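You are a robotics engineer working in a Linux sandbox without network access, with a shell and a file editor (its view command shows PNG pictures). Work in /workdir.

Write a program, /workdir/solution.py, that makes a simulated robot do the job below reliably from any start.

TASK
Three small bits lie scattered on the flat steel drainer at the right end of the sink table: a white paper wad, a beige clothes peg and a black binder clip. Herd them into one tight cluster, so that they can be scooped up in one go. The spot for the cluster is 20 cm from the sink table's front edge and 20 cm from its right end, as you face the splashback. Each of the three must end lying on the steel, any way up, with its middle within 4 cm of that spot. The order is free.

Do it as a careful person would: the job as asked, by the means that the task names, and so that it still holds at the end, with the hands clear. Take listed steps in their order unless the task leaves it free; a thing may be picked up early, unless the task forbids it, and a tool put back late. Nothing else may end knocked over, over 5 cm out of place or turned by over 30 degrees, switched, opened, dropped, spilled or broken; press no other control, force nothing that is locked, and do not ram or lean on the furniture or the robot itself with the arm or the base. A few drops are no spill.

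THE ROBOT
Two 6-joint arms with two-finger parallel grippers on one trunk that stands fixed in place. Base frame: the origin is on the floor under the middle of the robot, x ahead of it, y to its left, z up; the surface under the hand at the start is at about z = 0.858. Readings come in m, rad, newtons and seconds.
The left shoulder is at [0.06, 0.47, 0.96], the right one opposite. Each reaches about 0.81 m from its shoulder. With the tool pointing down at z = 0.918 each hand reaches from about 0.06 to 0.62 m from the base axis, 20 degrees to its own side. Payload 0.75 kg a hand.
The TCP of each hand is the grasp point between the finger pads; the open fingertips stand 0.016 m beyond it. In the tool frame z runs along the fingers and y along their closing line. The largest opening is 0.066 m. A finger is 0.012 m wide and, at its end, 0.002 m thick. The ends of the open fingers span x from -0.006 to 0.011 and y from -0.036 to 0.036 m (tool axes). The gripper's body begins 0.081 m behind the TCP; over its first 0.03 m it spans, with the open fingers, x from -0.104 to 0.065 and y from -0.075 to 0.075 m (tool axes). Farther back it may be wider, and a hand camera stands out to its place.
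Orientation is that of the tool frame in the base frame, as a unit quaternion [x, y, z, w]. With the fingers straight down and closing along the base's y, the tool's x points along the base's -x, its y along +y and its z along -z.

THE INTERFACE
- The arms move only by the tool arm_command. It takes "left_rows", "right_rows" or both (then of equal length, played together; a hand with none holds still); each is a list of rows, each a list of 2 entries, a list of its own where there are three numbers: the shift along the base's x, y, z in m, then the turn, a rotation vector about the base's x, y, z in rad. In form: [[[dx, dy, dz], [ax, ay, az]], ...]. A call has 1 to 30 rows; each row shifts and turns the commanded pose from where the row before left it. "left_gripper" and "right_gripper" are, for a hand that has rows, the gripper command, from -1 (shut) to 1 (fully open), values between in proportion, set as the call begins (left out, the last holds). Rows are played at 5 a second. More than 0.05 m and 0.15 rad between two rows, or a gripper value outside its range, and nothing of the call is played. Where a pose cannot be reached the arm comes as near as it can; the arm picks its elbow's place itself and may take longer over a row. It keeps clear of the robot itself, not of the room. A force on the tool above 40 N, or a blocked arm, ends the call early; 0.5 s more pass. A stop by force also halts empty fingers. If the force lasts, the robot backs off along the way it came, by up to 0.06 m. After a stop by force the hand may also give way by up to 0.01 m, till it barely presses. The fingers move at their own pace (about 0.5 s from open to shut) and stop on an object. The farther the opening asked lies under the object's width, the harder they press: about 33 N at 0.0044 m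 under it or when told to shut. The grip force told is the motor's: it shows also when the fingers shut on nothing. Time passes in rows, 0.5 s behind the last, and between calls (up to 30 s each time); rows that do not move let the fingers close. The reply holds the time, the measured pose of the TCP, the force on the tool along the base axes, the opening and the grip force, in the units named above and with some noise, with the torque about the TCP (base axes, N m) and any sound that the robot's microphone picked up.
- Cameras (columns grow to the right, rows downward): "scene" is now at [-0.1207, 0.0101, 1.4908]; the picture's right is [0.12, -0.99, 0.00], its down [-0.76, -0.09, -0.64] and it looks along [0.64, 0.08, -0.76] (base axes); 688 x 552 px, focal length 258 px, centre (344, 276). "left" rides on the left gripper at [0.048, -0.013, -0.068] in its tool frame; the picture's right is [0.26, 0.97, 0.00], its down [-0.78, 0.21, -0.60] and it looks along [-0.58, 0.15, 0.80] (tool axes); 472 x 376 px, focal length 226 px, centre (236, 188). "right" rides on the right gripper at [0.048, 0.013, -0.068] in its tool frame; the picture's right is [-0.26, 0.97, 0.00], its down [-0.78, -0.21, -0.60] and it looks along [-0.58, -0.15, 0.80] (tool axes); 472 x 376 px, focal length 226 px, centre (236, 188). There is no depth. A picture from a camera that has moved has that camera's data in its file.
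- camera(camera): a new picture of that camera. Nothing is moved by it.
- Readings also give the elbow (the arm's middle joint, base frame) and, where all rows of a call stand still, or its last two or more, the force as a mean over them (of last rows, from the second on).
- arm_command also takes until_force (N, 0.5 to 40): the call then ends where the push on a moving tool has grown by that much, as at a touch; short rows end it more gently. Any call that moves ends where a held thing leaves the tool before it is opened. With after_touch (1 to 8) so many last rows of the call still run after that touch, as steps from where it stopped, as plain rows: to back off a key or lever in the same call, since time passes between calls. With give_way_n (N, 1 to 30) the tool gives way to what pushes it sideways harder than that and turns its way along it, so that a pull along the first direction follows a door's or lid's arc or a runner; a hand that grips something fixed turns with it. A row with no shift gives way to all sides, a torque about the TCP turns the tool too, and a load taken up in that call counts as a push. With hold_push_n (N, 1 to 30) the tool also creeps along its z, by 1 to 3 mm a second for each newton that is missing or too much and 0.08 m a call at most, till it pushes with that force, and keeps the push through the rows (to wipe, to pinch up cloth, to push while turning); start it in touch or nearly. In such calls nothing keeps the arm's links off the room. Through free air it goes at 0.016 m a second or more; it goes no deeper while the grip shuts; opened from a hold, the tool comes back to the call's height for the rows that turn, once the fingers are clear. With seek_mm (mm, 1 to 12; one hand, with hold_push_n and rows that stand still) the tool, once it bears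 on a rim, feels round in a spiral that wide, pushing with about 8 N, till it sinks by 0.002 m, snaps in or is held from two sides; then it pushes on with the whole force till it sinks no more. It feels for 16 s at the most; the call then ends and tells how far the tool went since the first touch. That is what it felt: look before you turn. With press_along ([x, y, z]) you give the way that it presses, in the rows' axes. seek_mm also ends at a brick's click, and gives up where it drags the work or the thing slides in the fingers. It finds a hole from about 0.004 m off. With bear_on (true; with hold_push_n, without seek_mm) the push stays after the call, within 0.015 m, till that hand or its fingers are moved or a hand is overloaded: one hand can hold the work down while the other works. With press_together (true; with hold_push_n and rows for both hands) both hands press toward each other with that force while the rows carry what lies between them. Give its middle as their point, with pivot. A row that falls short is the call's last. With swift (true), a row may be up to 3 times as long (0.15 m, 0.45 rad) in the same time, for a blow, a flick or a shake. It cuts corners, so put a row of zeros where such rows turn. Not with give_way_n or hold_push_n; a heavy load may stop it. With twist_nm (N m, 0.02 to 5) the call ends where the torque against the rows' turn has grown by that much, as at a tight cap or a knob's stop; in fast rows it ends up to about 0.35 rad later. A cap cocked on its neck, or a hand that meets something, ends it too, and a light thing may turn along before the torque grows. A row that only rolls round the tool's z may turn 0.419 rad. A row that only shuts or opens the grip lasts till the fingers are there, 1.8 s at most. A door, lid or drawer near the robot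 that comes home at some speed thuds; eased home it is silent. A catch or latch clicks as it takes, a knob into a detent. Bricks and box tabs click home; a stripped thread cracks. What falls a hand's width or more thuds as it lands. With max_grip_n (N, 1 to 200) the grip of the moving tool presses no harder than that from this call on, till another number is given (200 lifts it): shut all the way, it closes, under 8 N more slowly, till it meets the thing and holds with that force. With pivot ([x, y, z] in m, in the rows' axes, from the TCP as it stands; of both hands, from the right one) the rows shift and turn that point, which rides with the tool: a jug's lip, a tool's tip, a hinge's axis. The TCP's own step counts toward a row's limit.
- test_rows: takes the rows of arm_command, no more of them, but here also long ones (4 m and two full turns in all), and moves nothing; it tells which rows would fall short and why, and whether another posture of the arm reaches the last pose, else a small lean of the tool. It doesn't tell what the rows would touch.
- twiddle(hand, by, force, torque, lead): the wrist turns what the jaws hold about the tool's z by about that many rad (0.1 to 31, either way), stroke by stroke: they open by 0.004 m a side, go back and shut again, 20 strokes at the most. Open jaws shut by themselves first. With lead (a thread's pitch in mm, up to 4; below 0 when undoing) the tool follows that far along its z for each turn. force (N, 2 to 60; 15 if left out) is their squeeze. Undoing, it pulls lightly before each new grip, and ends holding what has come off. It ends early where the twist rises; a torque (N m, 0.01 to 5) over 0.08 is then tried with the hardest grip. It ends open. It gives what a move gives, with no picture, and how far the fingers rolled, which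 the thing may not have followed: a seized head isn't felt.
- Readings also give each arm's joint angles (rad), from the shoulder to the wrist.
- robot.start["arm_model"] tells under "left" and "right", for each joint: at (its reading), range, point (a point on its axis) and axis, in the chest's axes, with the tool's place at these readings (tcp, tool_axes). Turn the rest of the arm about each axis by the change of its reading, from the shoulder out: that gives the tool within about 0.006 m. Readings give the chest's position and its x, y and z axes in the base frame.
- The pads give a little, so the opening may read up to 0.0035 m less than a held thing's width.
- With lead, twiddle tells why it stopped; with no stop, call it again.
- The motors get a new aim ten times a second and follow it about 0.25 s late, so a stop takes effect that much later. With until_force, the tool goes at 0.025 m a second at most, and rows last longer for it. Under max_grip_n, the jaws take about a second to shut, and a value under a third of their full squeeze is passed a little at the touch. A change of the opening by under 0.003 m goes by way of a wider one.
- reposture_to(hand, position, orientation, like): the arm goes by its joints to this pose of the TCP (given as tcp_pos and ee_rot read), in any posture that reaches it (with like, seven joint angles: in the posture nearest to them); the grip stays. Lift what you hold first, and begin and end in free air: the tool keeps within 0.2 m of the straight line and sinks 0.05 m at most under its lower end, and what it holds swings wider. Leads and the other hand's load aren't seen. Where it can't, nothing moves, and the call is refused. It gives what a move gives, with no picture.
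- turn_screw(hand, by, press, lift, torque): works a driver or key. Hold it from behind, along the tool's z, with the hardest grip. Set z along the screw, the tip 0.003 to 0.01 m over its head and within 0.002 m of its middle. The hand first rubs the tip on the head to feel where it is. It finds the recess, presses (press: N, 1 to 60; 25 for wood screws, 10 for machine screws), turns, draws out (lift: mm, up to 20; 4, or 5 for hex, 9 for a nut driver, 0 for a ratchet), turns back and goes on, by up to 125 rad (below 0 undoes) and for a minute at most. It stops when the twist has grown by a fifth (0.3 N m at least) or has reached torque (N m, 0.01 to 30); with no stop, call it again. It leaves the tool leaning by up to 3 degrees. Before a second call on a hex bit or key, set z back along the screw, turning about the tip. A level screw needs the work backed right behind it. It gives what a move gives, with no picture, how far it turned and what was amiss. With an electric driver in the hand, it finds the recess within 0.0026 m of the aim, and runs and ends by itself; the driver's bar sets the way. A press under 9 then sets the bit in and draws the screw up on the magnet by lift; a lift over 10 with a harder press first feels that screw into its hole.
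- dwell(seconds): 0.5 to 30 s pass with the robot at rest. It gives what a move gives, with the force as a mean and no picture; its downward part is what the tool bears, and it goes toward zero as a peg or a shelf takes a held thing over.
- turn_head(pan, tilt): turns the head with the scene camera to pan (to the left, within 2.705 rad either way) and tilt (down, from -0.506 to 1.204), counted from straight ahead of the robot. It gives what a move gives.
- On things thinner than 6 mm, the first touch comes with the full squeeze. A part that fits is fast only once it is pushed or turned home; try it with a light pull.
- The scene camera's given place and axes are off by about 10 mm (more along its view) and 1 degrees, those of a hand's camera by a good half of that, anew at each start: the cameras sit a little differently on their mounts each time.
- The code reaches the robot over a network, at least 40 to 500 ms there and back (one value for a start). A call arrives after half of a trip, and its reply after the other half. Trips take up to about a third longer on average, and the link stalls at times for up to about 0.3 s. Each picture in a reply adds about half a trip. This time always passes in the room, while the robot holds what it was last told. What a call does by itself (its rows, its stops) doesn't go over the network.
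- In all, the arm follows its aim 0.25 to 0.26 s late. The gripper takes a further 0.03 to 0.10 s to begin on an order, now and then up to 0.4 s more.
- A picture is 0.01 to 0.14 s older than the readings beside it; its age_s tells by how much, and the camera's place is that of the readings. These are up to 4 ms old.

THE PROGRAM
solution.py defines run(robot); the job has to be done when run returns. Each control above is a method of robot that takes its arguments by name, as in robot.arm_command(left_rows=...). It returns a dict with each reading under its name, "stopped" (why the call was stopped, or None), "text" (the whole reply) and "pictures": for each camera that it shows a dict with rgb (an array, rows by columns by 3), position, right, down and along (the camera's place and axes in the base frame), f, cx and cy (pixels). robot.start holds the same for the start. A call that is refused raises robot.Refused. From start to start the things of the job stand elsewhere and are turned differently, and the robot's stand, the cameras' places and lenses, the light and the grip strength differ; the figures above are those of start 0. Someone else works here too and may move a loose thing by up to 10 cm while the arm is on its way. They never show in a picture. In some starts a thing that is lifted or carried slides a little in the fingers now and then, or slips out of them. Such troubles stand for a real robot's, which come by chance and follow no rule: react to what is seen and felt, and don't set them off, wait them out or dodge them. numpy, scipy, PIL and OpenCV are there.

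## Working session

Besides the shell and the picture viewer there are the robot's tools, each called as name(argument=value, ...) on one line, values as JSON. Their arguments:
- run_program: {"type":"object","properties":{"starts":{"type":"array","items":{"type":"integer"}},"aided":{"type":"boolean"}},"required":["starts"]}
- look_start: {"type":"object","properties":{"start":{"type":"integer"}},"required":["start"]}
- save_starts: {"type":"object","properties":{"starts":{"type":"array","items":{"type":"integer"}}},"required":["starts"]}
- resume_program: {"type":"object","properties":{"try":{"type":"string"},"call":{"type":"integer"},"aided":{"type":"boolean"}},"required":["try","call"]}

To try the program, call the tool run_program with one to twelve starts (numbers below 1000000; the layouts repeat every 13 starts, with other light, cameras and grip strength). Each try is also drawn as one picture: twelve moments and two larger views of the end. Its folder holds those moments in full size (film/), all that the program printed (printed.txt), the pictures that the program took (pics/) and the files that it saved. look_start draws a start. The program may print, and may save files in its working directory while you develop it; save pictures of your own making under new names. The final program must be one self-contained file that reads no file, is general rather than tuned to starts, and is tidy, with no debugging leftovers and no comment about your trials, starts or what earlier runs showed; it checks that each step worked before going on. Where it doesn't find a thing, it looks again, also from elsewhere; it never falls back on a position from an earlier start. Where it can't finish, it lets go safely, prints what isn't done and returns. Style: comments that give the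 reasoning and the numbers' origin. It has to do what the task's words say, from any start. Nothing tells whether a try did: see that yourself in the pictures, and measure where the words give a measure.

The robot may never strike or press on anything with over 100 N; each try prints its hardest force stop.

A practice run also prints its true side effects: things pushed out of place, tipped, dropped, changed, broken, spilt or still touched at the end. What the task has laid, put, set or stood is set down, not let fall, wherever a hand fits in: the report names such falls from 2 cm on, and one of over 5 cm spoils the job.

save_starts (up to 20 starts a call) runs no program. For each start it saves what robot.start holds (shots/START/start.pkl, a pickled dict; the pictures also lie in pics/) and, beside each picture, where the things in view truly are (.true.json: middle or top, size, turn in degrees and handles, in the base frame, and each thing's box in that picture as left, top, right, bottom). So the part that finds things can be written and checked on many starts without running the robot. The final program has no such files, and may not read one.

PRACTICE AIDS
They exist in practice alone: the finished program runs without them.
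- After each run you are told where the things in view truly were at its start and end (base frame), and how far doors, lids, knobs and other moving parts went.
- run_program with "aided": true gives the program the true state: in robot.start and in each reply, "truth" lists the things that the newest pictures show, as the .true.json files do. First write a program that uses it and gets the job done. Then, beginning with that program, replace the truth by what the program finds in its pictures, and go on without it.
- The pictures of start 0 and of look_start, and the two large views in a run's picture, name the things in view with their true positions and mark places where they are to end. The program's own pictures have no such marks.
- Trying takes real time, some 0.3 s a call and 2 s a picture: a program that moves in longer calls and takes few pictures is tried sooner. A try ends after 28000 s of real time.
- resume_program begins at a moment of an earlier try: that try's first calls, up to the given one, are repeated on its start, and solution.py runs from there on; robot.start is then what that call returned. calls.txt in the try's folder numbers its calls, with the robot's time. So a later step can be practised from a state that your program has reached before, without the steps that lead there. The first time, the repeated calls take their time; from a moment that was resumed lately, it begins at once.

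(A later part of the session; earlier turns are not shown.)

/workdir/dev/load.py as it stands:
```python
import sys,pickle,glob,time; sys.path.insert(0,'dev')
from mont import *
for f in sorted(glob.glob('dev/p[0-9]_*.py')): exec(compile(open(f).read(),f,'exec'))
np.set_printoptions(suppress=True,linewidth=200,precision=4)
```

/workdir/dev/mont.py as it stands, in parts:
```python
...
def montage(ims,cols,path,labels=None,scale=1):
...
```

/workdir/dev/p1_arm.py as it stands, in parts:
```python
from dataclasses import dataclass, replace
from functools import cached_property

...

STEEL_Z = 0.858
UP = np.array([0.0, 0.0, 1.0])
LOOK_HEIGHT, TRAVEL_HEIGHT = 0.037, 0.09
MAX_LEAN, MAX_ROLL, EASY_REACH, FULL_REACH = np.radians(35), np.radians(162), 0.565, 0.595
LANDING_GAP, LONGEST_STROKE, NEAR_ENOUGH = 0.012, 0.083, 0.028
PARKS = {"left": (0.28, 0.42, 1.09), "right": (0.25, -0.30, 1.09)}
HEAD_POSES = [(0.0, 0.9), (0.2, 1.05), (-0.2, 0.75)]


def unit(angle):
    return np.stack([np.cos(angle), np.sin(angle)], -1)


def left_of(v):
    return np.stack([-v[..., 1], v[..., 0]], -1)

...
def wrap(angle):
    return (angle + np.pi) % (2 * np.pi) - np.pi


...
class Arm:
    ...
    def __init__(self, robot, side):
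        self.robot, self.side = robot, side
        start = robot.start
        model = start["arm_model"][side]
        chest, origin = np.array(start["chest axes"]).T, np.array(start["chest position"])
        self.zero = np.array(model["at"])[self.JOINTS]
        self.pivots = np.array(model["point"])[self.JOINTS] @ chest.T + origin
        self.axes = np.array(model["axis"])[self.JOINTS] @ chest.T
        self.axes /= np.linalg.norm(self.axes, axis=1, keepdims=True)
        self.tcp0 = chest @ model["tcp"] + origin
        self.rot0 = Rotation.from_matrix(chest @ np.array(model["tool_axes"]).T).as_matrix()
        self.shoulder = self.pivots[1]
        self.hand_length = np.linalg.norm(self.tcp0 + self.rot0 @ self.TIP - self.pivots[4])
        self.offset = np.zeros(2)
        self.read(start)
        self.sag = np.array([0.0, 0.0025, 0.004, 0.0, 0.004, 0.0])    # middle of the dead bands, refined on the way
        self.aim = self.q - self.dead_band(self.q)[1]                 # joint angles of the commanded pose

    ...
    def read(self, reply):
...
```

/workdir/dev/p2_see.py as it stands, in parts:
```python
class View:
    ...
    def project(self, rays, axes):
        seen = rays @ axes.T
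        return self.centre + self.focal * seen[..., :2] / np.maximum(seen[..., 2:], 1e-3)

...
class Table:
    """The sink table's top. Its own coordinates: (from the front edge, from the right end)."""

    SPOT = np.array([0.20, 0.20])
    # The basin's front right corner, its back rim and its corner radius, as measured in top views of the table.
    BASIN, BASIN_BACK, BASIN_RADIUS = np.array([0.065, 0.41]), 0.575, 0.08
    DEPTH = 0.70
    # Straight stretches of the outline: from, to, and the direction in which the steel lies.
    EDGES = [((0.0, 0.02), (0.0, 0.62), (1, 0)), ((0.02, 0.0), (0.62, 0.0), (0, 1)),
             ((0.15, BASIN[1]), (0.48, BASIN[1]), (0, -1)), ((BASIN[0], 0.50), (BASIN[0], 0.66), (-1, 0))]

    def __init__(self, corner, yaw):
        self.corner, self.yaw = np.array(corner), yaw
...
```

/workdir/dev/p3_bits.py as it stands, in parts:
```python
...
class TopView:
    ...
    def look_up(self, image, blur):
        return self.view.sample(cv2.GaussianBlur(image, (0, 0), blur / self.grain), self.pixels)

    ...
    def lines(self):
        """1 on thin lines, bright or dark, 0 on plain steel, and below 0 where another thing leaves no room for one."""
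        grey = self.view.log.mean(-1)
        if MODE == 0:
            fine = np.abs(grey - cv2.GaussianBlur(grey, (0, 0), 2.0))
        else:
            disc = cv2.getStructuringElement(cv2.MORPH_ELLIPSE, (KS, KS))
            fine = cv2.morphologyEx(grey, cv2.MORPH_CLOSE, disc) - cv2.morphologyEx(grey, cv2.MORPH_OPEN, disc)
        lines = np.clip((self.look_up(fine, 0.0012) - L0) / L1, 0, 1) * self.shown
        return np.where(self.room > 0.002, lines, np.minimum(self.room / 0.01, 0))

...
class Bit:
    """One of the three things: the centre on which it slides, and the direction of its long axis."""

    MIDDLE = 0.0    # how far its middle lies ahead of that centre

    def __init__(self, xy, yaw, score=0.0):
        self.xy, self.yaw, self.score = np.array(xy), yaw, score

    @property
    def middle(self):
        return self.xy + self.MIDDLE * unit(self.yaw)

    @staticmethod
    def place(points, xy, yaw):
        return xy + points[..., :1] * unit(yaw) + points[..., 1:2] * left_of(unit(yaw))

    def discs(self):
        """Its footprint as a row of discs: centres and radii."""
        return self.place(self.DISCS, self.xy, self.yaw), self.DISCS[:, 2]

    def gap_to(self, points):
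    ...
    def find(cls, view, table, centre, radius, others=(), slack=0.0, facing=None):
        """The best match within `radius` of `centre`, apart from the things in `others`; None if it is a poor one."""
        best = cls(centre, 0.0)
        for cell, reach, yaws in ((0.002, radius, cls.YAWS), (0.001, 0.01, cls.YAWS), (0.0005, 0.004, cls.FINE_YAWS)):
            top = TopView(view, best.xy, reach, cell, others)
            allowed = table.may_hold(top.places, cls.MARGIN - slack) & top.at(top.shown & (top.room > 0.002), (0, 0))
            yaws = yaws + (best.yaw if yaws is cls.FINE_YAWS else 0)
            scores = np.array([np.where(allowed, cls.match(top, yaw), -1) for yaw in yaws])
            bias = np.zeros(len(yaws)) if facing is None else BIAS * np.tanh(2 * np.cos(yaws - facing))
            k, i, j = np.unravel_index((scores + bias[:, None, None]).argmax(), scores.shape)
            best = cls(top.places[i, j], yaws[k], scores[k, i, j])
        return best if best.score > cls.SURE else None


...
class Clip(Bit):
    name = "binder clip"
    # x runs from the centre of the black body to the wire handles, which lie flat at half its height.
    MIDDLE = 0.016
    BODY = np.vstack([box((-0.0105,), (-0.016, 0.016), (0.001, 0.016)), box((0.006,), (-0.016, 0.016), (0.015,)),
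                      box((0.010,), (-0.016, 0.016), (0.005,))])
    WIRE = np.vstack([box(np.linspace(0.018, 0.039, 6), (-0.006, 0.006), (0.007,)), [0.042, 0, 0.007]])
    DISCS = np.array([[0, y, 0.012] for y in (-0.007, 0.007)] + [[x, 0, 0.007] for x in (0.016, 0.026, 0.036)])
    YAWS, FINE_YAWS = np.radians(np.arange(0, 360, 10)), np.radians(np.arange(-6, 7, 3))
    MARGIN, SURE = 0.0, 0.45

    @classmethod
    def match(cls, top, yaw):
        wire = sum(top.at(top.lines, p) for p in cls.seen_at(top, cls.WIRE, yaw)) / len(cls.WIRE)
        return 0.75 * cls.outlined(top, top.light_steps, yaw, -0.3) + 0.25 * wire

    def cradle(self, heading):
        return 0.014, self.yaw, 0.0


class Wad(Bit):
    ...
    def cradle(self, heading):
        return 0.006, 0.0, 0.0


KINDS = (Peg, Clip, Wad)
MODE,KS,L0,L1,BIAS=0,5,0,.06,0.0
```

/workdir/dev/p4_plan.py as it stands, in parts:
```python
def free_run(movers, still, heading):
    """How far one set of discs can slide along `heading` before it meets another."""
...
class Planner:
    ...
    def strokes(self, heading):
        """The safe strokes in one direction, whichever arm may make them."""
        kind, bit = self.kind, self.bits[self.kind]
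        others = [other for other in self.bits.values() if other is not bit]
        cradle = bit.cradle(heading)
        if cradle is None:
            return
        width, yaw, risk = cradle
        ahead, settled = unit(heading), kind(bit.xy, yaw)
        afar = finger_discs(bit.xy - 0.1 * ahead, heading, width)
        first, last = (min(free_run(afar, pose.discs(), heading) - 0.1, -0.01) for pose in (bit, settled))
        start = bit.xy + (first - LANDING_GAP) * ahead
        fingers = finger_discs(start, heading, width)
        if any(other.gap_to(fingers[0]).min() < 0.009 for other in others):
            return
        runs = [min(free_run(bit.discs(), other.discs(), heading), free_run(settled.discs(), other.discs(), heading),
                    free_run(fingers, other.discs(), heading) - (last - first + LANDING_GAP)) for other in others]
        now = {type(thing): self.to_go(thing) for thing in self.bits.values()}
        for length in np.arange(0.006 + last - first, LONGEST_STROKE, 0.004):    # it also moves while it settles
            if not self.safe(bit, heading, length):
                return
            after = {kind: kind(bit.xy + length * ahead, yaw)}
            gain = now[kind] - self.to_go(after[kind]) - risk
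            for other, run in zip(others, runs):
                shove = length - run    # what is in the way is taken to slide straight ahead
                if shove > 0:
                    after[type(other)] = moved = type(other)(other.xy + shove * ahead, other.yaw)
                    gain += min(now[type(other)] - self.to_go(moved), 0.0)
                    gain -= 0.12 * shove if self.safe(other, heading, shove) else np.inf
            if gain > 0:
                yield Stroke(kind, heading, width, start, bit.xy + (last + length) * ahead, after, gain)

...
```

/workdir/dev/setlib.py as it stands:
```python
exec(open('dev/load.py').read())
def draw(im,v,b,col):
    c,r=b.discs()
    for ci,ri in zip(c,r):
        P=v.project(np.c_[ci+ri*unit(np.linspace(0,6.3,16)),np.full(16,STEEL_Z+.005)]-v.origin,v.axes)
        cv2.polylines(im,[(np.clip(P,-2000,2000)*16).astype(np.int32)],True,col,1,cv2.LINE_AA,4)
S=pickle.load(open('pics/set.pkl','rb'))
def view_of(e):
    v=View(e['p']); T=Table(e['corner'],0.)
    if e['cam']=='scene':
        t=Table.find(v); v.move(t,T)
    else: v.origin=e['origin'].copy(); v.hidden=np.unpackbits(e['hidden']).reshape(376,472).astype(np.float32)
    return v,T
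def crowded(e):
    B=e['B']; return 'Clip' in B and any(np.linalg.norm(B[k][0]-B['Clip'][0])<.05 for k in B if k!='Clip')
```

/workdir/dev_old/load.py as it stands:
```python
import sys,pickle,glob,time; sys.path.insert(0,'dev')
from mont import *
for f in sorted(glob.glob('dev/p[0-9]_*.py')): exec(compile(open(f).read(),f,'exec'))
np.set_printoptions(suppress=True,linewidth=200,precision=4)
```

```bash
cd /workdir; cat > dev/t15.py <<'E'
import sys,pickle,glob,numpy as np
np.set_printoptions(suppress=True,linewidth=200,precision=1)
R=[]
for d in sorted(sum([glob.glob('runs/'+a) for a in sys.argv[1:]],[])):
    L=pickle.load(open(d+'/log.pkl','rb')); lines=[]; n=0
    for r in L:
        if r['call']!='note': continue
        if r['tag']=='line': lines.append(r)
        if r['tag']=='push<': cur=r
        if r['tag']=='touch>':
            rot=cur['rot']; w=cur['width']
            c=-min(rot[2,0]*x+rot[2,1]*y for x in(-.003,.008) for y in (-w/2-.002,w/2+.002))
            R.append((int(d.split('start')[1]),cur['side']=='left',np.degrees(np.arccos(-rot[2,2])),np.degrees(rot[2,0]),c*1000,(r['z']-c)*1000-858,(r['z']-lines[-1]['want'][2])*1000,r['F'],lines[-2]['F'],(lines[-2]['tip'][2]-lines[-2]['want'][2])*1000))
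R=np.array(R); print('start left lean tiltx corner height above F Fbefore dzbefore')
print(R[np.argsort(-R[:,7])[:10]]); print(R[np.argsort(R[:,5])[:5]]); print(np.percentile(R,[0,5,50,95,100],axis=0))
for s in np.unique(R[:,0]): print(int(s),[(('L' if r[1] else 'R')+'%.0f'%r[5]) for r in R[R[:,0]==s]].__str__().replace("'","").replace(',',''))
E
python dev/t15.py '007_*' '008_*'
```

```text
start left lean tiltx corner height above F Fbefore dzbefore
[[26.   1.   0.   0.   0.   0.7  6.7 39.9  6.7 -0.3]
 [26.   1.   0.   0.   0.   1.1  7.1 32.   5.7 -0.9]
 [36.   1.   0.   0.   0.  -0.2  5.8 29.   6.9 -0.2]
 [34.   1.   0.   0.   0.  -0.2  5.8 27.9  7.6  0.1]
 [28.   1.   0.   0.   0.   2.3  8.3 27.8  6.2 -3.1]
 [33.   1.   0.   0.   0.   5.1 11.1 27.8  6.   0.9]
 [33.   1.   0.   0.   0.   5.7 11.7 27.6  5.4 -1.4]
 [33.   1.   0.   0.   0.  -0.3  5.7 25.5  7.  -1.4]
 [26.   1.   0.   0.   0.   1.4  7.4 24.3  6.4  0.2]
 [28.   1.  20.3 18.3  3.3  5.6 12.1 23.8  0.   1.5]]
[[31.   1.  16.2 13.8  3.1 -4.6  7.3 17.8 13.9  2.1]
 [38.   0.   6.2  2.3  0.6 -4.4  6.4 11.2 10.4  1.3]
 [38.   0.  11.   9.3  1.  -4.1  6.4 19.4 10.9  1.4]
 [31.   1.  10.8  9.3  1.3 -3.9  6.9 17.3 13.7  1.9]
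 [38.   0.   2.3  2.3  0.1 -3.8  7.  19.3 13.1  2. ]]
[[ 26.    0.    0.  -22.4   0.   -4.6   3.1   8.9   0.   -5.1]
 [ 26.    0.    0.   -0.    0.   -2.5   4.4  12.2   5.   -3.1]
 [ 33.    1.    8.9   4.7   1.    0.1   6.3  17.4   6.   -0.4]
 [ 38.    1.   18.2  16.1   3.2   2.3   8.8  24.6   7.5   1.7]
 [ 38.    1.   31.4  28.8   5.2   7.6  13.2  39.9  13.9   3.3]]
26 [L2 L3 L1 L1 L1 L1 L2 L2 R1 R1]
27 [R0 R1 L-2 L-2 R1 R1 R1]
28 [L6 L8 R-0 L2 L3 L1 L2 L2 L2 L2 L2 L2 L2 L2 R-1 R-1 R-1 R-0]
29 [L-1 L-1 L-2 L-2 L-2 L-2 L-2 L-1 L-2 R-1 R-1 R0]
30 [L1 L-1 L-1 L1 L1 L1 L-1 L-1 R1 R1 R1]
31 [L-3 L-5 L-2 L-2 L-4 L-4 R1 R1 R1]
32 [L1 L1 L1 L2 R0 R-0]
33 [L5 L6 L-1 R-1 L-0 L-1 L-1 L-0 L-1 L-1 R-2 R-2 R-1]
34 [R1 R1 L-0 L-0 L0 R1 R0]
35 [L0 L0 L1 L0 L0 L0 L0 L0 L0 L1 L0 L0 L1]
36 [L-0 L-1 L-1 L-0 L-0 L-1 L-1 L-1 L-1 L-1 L-1 L-1 L-1 L-1 R-0 R0 R-0 R0 L-1 L-1 L-1 L-1 L-1 L-1 L-1 L-1]
37 [R-0 R-0 L-1 L-3 R-0 R-0 R-0]
38 [L1 L2 L1 L1 L1 L2 L2 L2 L2 L2 L2 L2 L2 L2 R-4 R-4 R-4]
```

```bash
cd /workdir; awk '/==/{s=$2} /^  Wad/{print substr(s,15), $0}' /tmp/rep.txt | cut -c1-190
```

```text
27   Wad r h5 L82 lean0 z1.3 F20 low [ 2. -0.] 0.80 dz[-1,0,1,0,-1,1,1] dy[-2,2,-1,0,0,-1,3] miss [-47.  -9.] s0.71 true [-2. -3.] 
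27   Wad r h10 L82 lean0 z1.2 F19 low [ 2. -1.] 0.91 dz[0,-1,1,0,1,0,2] dy[-2,2,-1,-1,1,-2,4] miss [-4.  8.] s0.91 true [-6. -0.] PC
27   Wad r h5 L18 lean0 z1.0 F18 low [ 2. -1.] 0.81 dz[0,0,1,1] dy[-1,-1,1,1] miss [-3.  1.] s0.96 true [-6.  0.] PC
29   Wad r h5 L82 lean0 z-0.9 F16 low [ 1. -2.] 0.75 dz[0,1,0,0,0,0,1] dy[0,1,-1,-1,0,-1,2] miss [2. 2.] s0.85 true [-0.  9.] 
29   Wad r h25 L50 lean5 z-0.3 F9 low [-1. -2.] 1.29 dz[2,0,-1,-1,0] dy[0,0,1,0,-1] miss [1. 6.] s0.86 true [-0. 10.] PC
29   Wad r h305 L14 lean9 z1.6 F16 low [ 2. -4.] 0.41 dz[-1,4,0,-2] dy[-1,1,1,1] LOST PC
26   Wad r h10 L82 lean0 z0.6 F19 low [ 2. -0.] 0.86 dz[-1,0,1,0,-1,0,0] dy[-1,0,-1,0,0,0,0] miss [-0.  1.] s1.02 true [-3.  4.] 
26   Wad r h10 L42 lean2 z0.8 F16 low [ 1. -2.] 0.87 dz[0,-1,0,0,0] dy[-1,0,0,-1,2] miss [-3. -2.] s0.76 true [-5.  2.] PC
28   Wad r h5 L82 lean0 z-1.2 F17 low [ 1. -2.] 0.81 dz[-1,1,0,1,-1,1,0] dy[0,0,0,-1,-1,1,-1] miss [-11.  17.] s0.55 true [-3.  1.] C
28   Wad r h335 L54 lean6 z-0.6 F15 low [0. 0.] 0.60 dz[-2,0,1,0,0,0] dy[-2,1,1,0,-1,1] miss [-6. -2.] s0.68 true [-5.  2.] PC
28   Wad r h45 L34 lean12 z-0.5 F11 low [ 0. -4.] 0.66 dz[-1,0,0,1,-1] dy[1,1,-1,0,-1] miss [-6. -5.] s0.90 true [-6. -2.] PC
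30   Wad r h5 L82 lean0 z1.4 F21 low [ 0. -3.] 0.86 dz[-1,1,-1,0,0,0,2] dy[-2,2,0,0,0,-1,2] miss [1. 6.] s0.86 true [1. 6.] P
30   Wad r h10 L54 lean6 z1.9 F18 low [-1. -2.] 0.94 dz[1,1,-1,-1,-1,1] dy[0,2,1,-5,1,2] miss [-1.  8.] s0.56 true [1. 6.] PC
31   Wad r h10 L82 lean0 z1.2 F18 low [ 0. -0.] 0.85 dz[2,-1,0,-1,0,0,1] dy[0,0,0,-1,0,-1,2] miss [-3.  6.] s0.87 true [-2.  1.] 
31   Wad r h15 L46 lean5 z1.3 F19 low [0. 0.] 0.85 dz[-1,0,0,-1,2] dy[0,-1,1,0,0] miss [-3.  2.] s0.90 true [-1.  1.] PC
31   Wad r h330 L14 lean6 z2.0 F18 low [-1. -1.] 0.64 dz[0,1,-1,2] dy[0,0,2,-2] miss [-4. -1.] s0.63 true [-1.  3.] PC
32   Wad r h5 L82 lean0 z0.1 F18 low [ 1. -2.] 0.66 dz[-2,1,1,-1,-1,0,1] dy[0,-1,0,0,-1,1,2] miss [0. 2.] s0.85 true [1. 0.] 
32   Wad r h5 L54 lean5 z-0.2 F16 low [ 1. -1.] 0.73 dz[-1,1,-1,0,1,0] dy[-1,0,-1,1,0,2] miss [-1.  1.] s0.86 true [0. 1.] PC
33   Wad r h10 L82 lean0 z-1.7 F19 low none dz[-1,0,-1,1,0,0,1] dy[-2,1,-1,1,-1,2,0] miss [-1.  4.] s0.60 true [ 6. -3.] 
33   Wad r h0 L50 lean0 z-1.6 F16 low [-2.  2.] 0.47 dz[-1,2,1,-1,2] dy[-2,0,-1,2,1] miss [-6. -3.] s0.39 true [ 3. -4.] PC
34   Wad r h5 L82 lean0 z1.0 F18 low [-0.  1.] 0.73 dz[-1,2,0,0,-1,0,1] dy[-2,2,0,0,0,1,2] miss [-5.  1.] s0.91 true [-0. -2.] 
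34   Wad r h5 L62 lean2 z0.6 F17 low [ 0. -0.] 0.78 dz[0,0,0,-1,0,1] dy[0,-1,1,0,0,-1] miss [-4. -1.] s0.89 true [-1. -2.] PC
35   Wad l h5 L82 lean6 z0.9 F19 low [-0.  3.] 0.76 dz[-1,0,-1,-1,0,0,3] dy[3,-4,1,2,1,0,-3] miss [-63. -10.] s0.41 true [ 2. -3.] 
35   Wad l h10 L82 lean6 z1.1 F15 low [0. 2.] 0.75 dz[-1,4,-2,-2,0,0,2] dy[1,-1,-1,3,-1,0,-3] miss [-67. -11.] s0.35 true [ 2. -3.] C
35   Wad l h15 L82 lean9 z1.1 F18 low [0. 3.] 0.73 dz[-1,3,-1,-1,-1,-1,3] dy[0,-2,0,2,0,1,-1] miss [-71. -10.] s0.38 true [ 2. -4.] C
35   Wad l h15 L82 lean11 z1.8 F18 low [1. 4.] 0.62 dz[-1,4,-2,-2,-1,0,4] dy[2,-3,1,1,1,-1,-2] miss [-70.  -9.] s0.44 true [ 2. -5.] C
35   Wad l h35 L82 lean6 z0.9 F17 low [-0.  2.] 1.05 dz[-1,2,0,-2,2,-2,0] dy[1,-1,0,1,-2,1,0] miss [-53.  13.] s0.39 true [ 3. -4.] PC
35   Wad l h10 L58 lean9 z1.2 F17 low [-0.  3.] 0.64 dz[-2,4,-2,-2,-1,3] dy[2,-3,1,4,-2,-2] miss [-11. -11.] s0.70 true [ 0. -1.] PC
35   Wad l h20 L10 lean11 z1.6 F17 low [0. 4.] 0.60 dz[-1,2,-1,2] dy[1,-2,0,0] miss [-1. 11.] s0.80 true [-1.  2.] PC
36   Wad r h10 L82 lean0 z-0.3 F19 low [-0. -3.] 0.63 dz[-1,1,-1,-1,0,0,1] dy[-1,1,-1,-3,1,-1,3] miss [-3.  4.] s0.92 true [-8. 10.] 
36   Wad r h340 L50 lean0 z0.1 F17 low [ 1. -1.] 0.84 dz[-2,0,0,0,0] dy[-3,-1,1,-1,0] miss [-5. -1.] s0.84 true [-6. 11.] PC
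36   Wad r h5 L18 lean2 z-0.2 F17 low [-0. -4.] 0.75 dz[-1,-1,0,0] dy[0,1,-2,2] miss [-5. -6.] s0.85 true [-7.  5.] PC
36   Wad r h85 L14 lean2 z0.5 F17 low [-5. -2.] 0.87 dz[-1,1,-1,1] dy[1,-2,2,-1] miss [-1. -2.] s0.61 true [-3.  8.] PC
37   Wad r h5 L82 lean0 z-0.3 F21 low [-0.  1.] 0.71 dz[-1,0,1,0,0,0,0] dy[-1,0,0,1,-2,2,-1] miss [-54.  -9.] s0.51 true [3. 2.] 
37   Wad r h15 L82 lean0 z-0.2 F21 low [-1.  1.] 0.87 dz[0,0,0,0,0,-1,0] dy[-1,1,-1,0,1,0,0] miss [-3.  6.] s0.90 true [1. 3.] PC
37   Wad r h0 L30 lean0 z-0.3 F18 low [-1.  1.] 0.78 dz[0,-1,1,0,0] dy[-1,1,-2,1,1] miss [-4.  5.] s0.72 true [1. 3.] PC
38   Wad r h5 L82 lean2 z-3.7 F19 low [-1.  1.] 0.66 dz[-2,0,1,-1,0,-1,2] dy[0,-2,1,0,-1,0,1] miss [-39. -10.] s0.65 true [10. -1.] 
38   Wad r h0 L82 lean6 z-3.8 F11 low [-4. -0.] 0.42 dz[-1,0,-1,1,-1,1,0] dy[-1,0,-1,0,0,0,2] miss [-3.  5.] s0.80 true [ 6. -2.] PC
38   Wad r h10 L26 lean11 z-3.1 F19 low [-3.  3.] 0.75 dz[-2,-1,1,-1,2] dy[0,0,1,-2,2] miss [-4. -1.] s0.82 true [3. 0.] PC
```

```bash
cd /workdir; python - <<'E'
import pickle,glob,numpy as np
for d in sorted(glob.glob('runs/008_*')):
    L=pickle.load(open(d+'/log.pkl','rb')); T={}
    for r in L:
        for t in r.get('truth',[]) or []: T[t['name']]=t
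    w=T.get('paper wad'); print(d,{k:v for k,v in w.items() if k!='box'})
E
cat > dev/t16.py <<'E'
exec(open('dev/setlib.py').read())
ims=[];lab=[]
for n,e in enumerate(S):
    if e['cam']!='scene' and e['width']<.009 and e['run'][-2:] in sys.argv[1:]:
        v,T=view_of(e); im=e['p']['rgb']
        c=v.project(np.append(e['tip'][:2],.858)-v.origin,v.axes).astype(int)
        x0=236-90; ims.append(cv2.resize(im[60:260,x0:x0+180],None,fx=1.6,fy=1.6,interpolation=cv2.INTER_CUBIC)); lab.append(f"{n} {e['run'][-2:]} w{e['width']*1000:.1f}")
montage(ims[:15],5,'pics/v.png',lab[:15])
E
python dev/t16.py 27 35 37 38
```

```text
runs/008_start26 {'name': 'paper wad', 'centre': [0.379, -0.023, 0.862], 'size': [0.016, 0.012, 0.011], 'yaw': -76.0, 'tilt': 61, 'foot_top_z': [0.851, 0.873]}
runs/008_start28 {'name': 'paper wad', 'centre': [0.444, -0.023, 0.862], 'size': [0.016, 0.012, 0.011], 'yaw': -5.0, 'tilt': 61, 'foot_top_z': [0.851, 0.873]}
runs/008_start30 {'name': 'paper wad', 'centre': [0.39, -0.013, 0.862], 'size': [0.016, 0.012, 0.011], 'yaw': -101.0, 'tilt': 61, 'foot_top_z': [0.851, 0.873]}
runs/008_start31 {'name': 'paper wad', 'centre': [0.384, -0.018, 0.862], 'size': [0.016, 0.012, 0.011], 'yaw': -90.0, 'tilt': 61, 'foot_top_z': [0.851, 0.873]}
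runs/008_start32 {'name': 'paper wad', 'centre': [0.394, -0.029, 0.862], 'size': [0.016, 0.012, 0.011], 'yaw': -72.0, 'tilt': 61, 'foot_top_z': [0.851, 0.873]}
runs/008_start33 {'name': 'paper wad', 'centre': [0.38, -0.075, 0.862], 'size': [0.016, 0.012, 0.011], 'yaw': -75.0, 'tilt': 61, 'foot_top_z': [0.851, 0.873]}
runs/008_start34 {'name': 'paper wad', 'centre': [0.394, -0.032, 0.862], 'size': [0.016, 0.012, 0.011], 'yaw': -79.0, 'tilt': 61, 'foot_top_z': [0.851, 0.873]}
runs/008_start35 {'name': 'paper wad', 'centre': [0.431, 0.03, 0.862], 'size': [0.016, 0.012, 0.011], 'yaw': -92.0, 'tilt': 61, 'foot_top_z': [0.851, 0.873]}
runs/008_start36 {'name': 'paper wad', 'centre': [0.385, -0.041, 0.862], 'size': [0.016, 0.012, 0.011], 'yaw': -104.0, 'tilt': 61, 'foot_top_z': [0.851, 0.873]}
runs/008_start37 {'name': 'paper wad', 'centre': [0.388, -0.068, 0.862], 'size': [0.016, 0.012, 0.011], 'yaw': -90.0, 'tilt': 61, 'foot_top_z': [0.851, 0.873]}
runs/008_start38 {'name': 'paper wad', 'centre': [0.456, -0.044, 0.863], 'size': [0.016, 0.012, 0.011], 'yaw': -112.0, 'tilt': 132, 'foot_top_z': [0.854, 0.873]}
```

View /workdir/pics/v.png

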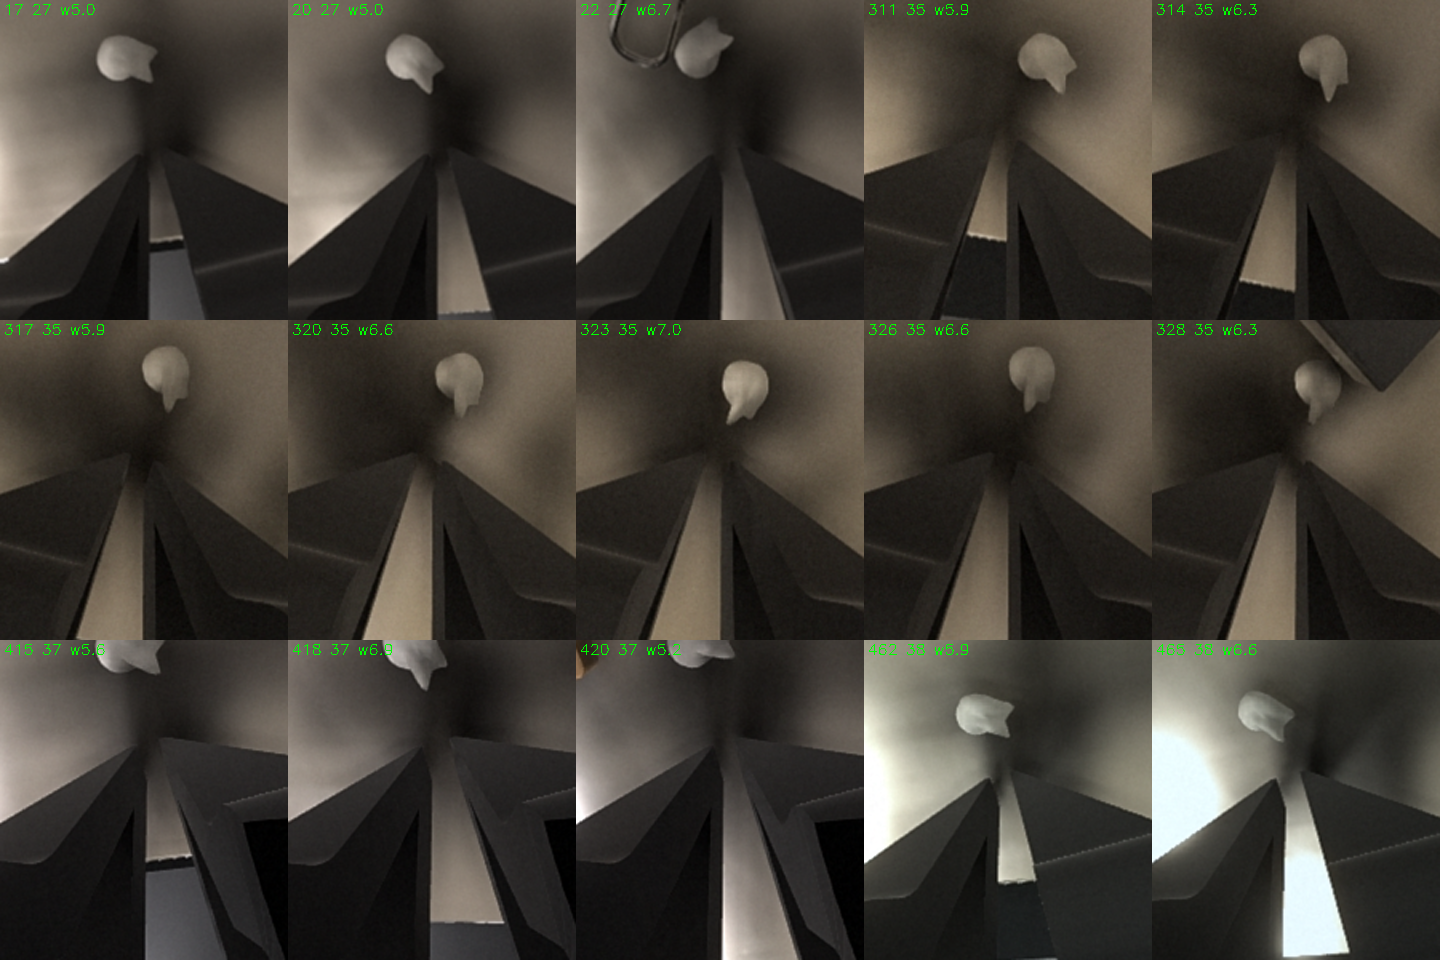

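```bash
cd /workdir; python - <<'E'
def sub(path,*pairs):
    s=open(path).read()
    for a,b in pairs:
        assert s.count(a)==1,(path,a,s.count(a)); s=s.replace(a,b)
    open(path,'w').write(s)

sub('dev/p1_arm.py',
('''from dataclasses import dataclass, replace
''','''"""Herd a paper wad, a clothes peg and a binder clip into a cluster on the drainer.

Nothing is gripped or lifted. Two fingertips, set a little apart so that a bit centres itself between them, push it
over the steel in short straight strokes. The scene camera finds the table and the bits; the hand's camera aims each
stroke and checks what it did. Lengths are in metres and angles in radians, in the base frame.
"""
from dataclasses import dataclass, replace
'''),
('''STEEL_Z = 0.858
UP = np.array([0.0, 0.0, 1.0])
LOOK_HEIGHT, TRAVEL_HEIGHT = 0.037, 0.09
MAX_LEAN, MAX_ROLL, EASY_REACH, FULL_REACH = np.radians(35), np.radians(162), 0.565, 0.595
LANDING_GAP, LONGEST_STROKE, NEAR_ENOUGH = 0.012, 0.083, 0.028
PARKS = {"left": (0.28, 0.42, 1.09), "right": (0.25, -0.30, 1.09)}
HEAD_POSES = [(0.0, 0.9), (0.2, 1.05), (-0.2, 0.75)]
''','''UP = np.array([0.0, 0.0, 1.0])
STEEL_Z = 0.858           # as given; it is felt for again before every stroke
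ALLOWED = 0.04            # the task's limit for a bit's distance from the spot
NEAR_ENOUGH = 0.026       # that limit less the errors in finding the table (7 mm) and the bit (7 mm)
LOOK_HEIGHT = 0.037       # the fingertips clear the 16 mm high clip by twice the arm's sag
TRAVEL_HEIGHT = 0.09      # leaves room for the dip of a move by the joints
LANDING_GAP = 0.012       # the fingers come down this far behind a bit, twice the error of a look
LONGEST_STROKE = 0.083    # a bit that slips off anywhere on it is still in the hand camera's view at its end
MAX_LEAN = np.radians(35)    # beyond this the hand's camera and body come near the steel
MAX_ROLL = np.radians(162)   # the wrist's range, less a reserve for the lean
EASY_REACH, FULL_REACH = 0.565, 0.595    # shoulder to wrist: the elbow well bent, and nearly straight
PARKS = {"left": (0.28, 0.42, 1.09), "right": (0.25, -0.30, 1.09)}    # out of the scene camera's view of the drainer
HEAD_POSES = [(0.0, 0.9), (0.2, 1.05), (-0.2, 0.75)]                  # pan and tilt; each shows the whole drainer
'''),
('''        self.offset = np.zeros(2)
''','''        self.offset = np.zeros(2)    # what this arm reads at a place, less what the scene camera makes of it
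        self.floor = 0.0             # how far above STEEL_Z it read when it last touched the steel
'''),
)

sub('dev/p2_see.py',
('''    SPOT = np.array([0.20, 0.20])
''','''    # The task's 20 cm and 20 cm. The steel's top, which the camera measures, ends up to 1 cm inside the table's
    # right end, so half of that is taken off.
    SPOT = np.array([0.20, 0.195])
'''))

sub('dev/p3_bits.py',
('''        if MODE == 0:
            fine = np.abs(grey - cv2.GaussianBlur(grey, (0, 0), 2.0))
        else:
            disc = cv2.getStructuringElement(cv2.MORPH_ELLIPSE, (KS, KS))
            fine = cv2.morphologyEx(grey, cv2.MORPH_CLOSE, disc) - cv2.morphologyEx(grey, cv2.MORPH_OPEN, disc)
        lines = np.clip((self.look_up(fine, 0.0012) - L0) / L1, 0, 1) * self.shown
''','''        fine = np.abs(grey - cv2.GaussianBlur(grey, (0, 0), 2.0))
        lines = np.minimum(self.look_up(fine, 0.0012) / 0.06, 1) * self.shown
'''),
("MODE,KS,L0,L1,BIAS=0,5,0,.06,0.0\n",""),
("BIAS * np.tanh","0.05 * np.tanh"),
('''    def discs(self):
        """Its footprint as a row of discs: centres and radii."""
        return self.place(self.DISCS, self.xy, self.yaw), self.DISCS[:, 2]
''','''    def discs(self, count=None):
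        """Its footprint as a set of discs, or the first few of them: centres and radii."""
        return self.place(self.DISCS[:count], self.xy, self.yaw), self.DISCS[:count, 2]
'''),
('''    MIDDLE = 0.0    # how far its middle lies ahead of that centre
''','''    MIDDLE = 0.0    # how far its middle lies ahead of that centre
    SOLID = None    # how many of its discs take a push, if not all
'''),
('''    DISCS = np.array([[0, y, 0.012] for y in (-0.007, 0.007)] + [[x, 0, 0.007] for x in (0.016, 0.026, 0.036)])
''','''    DISCS = np.array([[x, y, 0.0065] for x in (-0.004, 0.004) for y in (-0.0095, 0, 0.0095)]
                     + [[x, 0, 0.0065] for x in (0.016, 0.026, 0.036)])
    SOLID = 6       # the fingers slide along the wires till they meet the body
'''),
('''        return 0.014, self.yaw, 0.0
''','''        """Wires that point at the fingers are let in between them; slightly askew, one finger may catch their end."""
        askew = abs(wrap(self.yaw - heading + np.pi))
        if askew < np.radians(6):
            return 0.024, self.yaw, 0.001
        return 0.014, self.yaw, 0.004 if askew < np.radians(25) else 0.0
'''),
('''        return 0.006, 0.0, 0.0
''','''        """The widest gap that the 11 mm ball cannot slip through."""
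        return 0.008, 0.0, 0.0
'''))

sub('dev/p4_plan.py',
('''        first, last = (min(free_run(afar, pose.discs(), heading) - 0.1, -0.01) for pose in (bit, settled))
''','''        first, last = (min(free_run(afar, discs, heading) - 0.1, -0.01) for discs in (bit.discs(), settled.discs(kind.SOLID)))
'''),
('''        for length in np.arange(0.006 + last - first, LONGEST_STROKE, 0.004):    # it also moves while it settles
''','''        settling = max(0.0, free_run(afar, settled.discs(), heading) - free_run(afar, bit.discs(), heading)) if yaw != bit.yaw else 0.0
        for length in np.arange(0.006 + settling, LONGEST_STROKE, 0.004):
'''),
('''                shove = length - run    # what is in the way is taken to slide straight ahead
''','''                shove = length - run + 0.002    # what is in the way is taken to slide straight ahead
'''),
("gain -= 0.12 * shove","gain -= 0.3 * shove"),
)
E
sed -n 55,95p dev/p4_plan.py
```

```text
    def to_go(self, bit):
        """A bit's way to its target. It flattens out within 3 cm, so that the worst placed bit counts most."""
        target = self.targets[type(bit)]
        far = np.linalg.norm(bit.middle - target)
        # Beyond 0.6 m from both shoulders few directions can be pushed in, so it is drawn in from there first.
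        remote = max(0.0, min(np.linalg.norm(bit.xy - arm.shoulder[:2]) for arm in self.arms) - 0.6)
        return 0.1 * far + 0.9 * (far - 0.02 if far > 0.03 else 0.01 * (far / 0.03) ** 3) + bit.detour(target) + 2 * remote

    def safe(self, bit, heading, length):
        """A bit within 25 mm of an edge may only be moved away from it, at about 35 degrees or more."""
        way = np.linspace(0, length, 9)
        room = self.table.room(bit.xy + way[:, None] * unit(heading))
        return (room > np.minimum(room[0] + 0.55 * way, 0.025) - 0.001).all()

    def strokes(self, heading):
        """The safe strokes in one direction, whichever arm may make them."""
        kind, bit = self.kind, self.bits[self.kind]
        others = [other for other in self.bits.values() if other is not bit]
        cradle = bit.cradle(heading)
        if cradle is None:
            return
        width, yaw, risk = cradle
        ahead, settled = unit(heading), kind(bit.xy, yaw)
        afar = finger_discs(bit.xy - 0.1 * ahead, heading, width)
        first, last = (min(free_run(afar, discs, heading) - 0.1, -0.01) for discs in (bit.discs(), settled.discs(kind.SOLID)))
        start = bit.xy + (first - LANDING_GAP) * ahead
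        fingers = finger_discs(start, heading, width)
        if any(other.gap_to(fingers[0]).min() < 0.009 for other in others):
            return
        runs = [min(free_run(bit.discs(), other.discs(), heading), free_run(settled.discs(), other.discs(), heading),
                    free_run(fingers, other.discs(), heading) - (last - first + LANDING_GAP)) for other in others]
        now = {type(thing): self.to_go(thing) for thing in self.bits.values()}
        settling = max(0.0, free_run(afar, settled.discs(), heading) - free_run(afar, bit.discs(), heading)) if yaw != bit.yaw else 0.0
        for length in np.arange(0.006 + settling, LONGEST_STROKE, 0.004):
            if not self.safe(bit, heading, length):
                return
            after = {kind: kind(bit.xy + length * ahead, yaw)}
            gain = now[kind] - self.to_go(after[kind]) - risk
            for other, run in zip(others, runs):
                shove = length - run + 0.002    # what is in the way is taken to slide straight ahead
```

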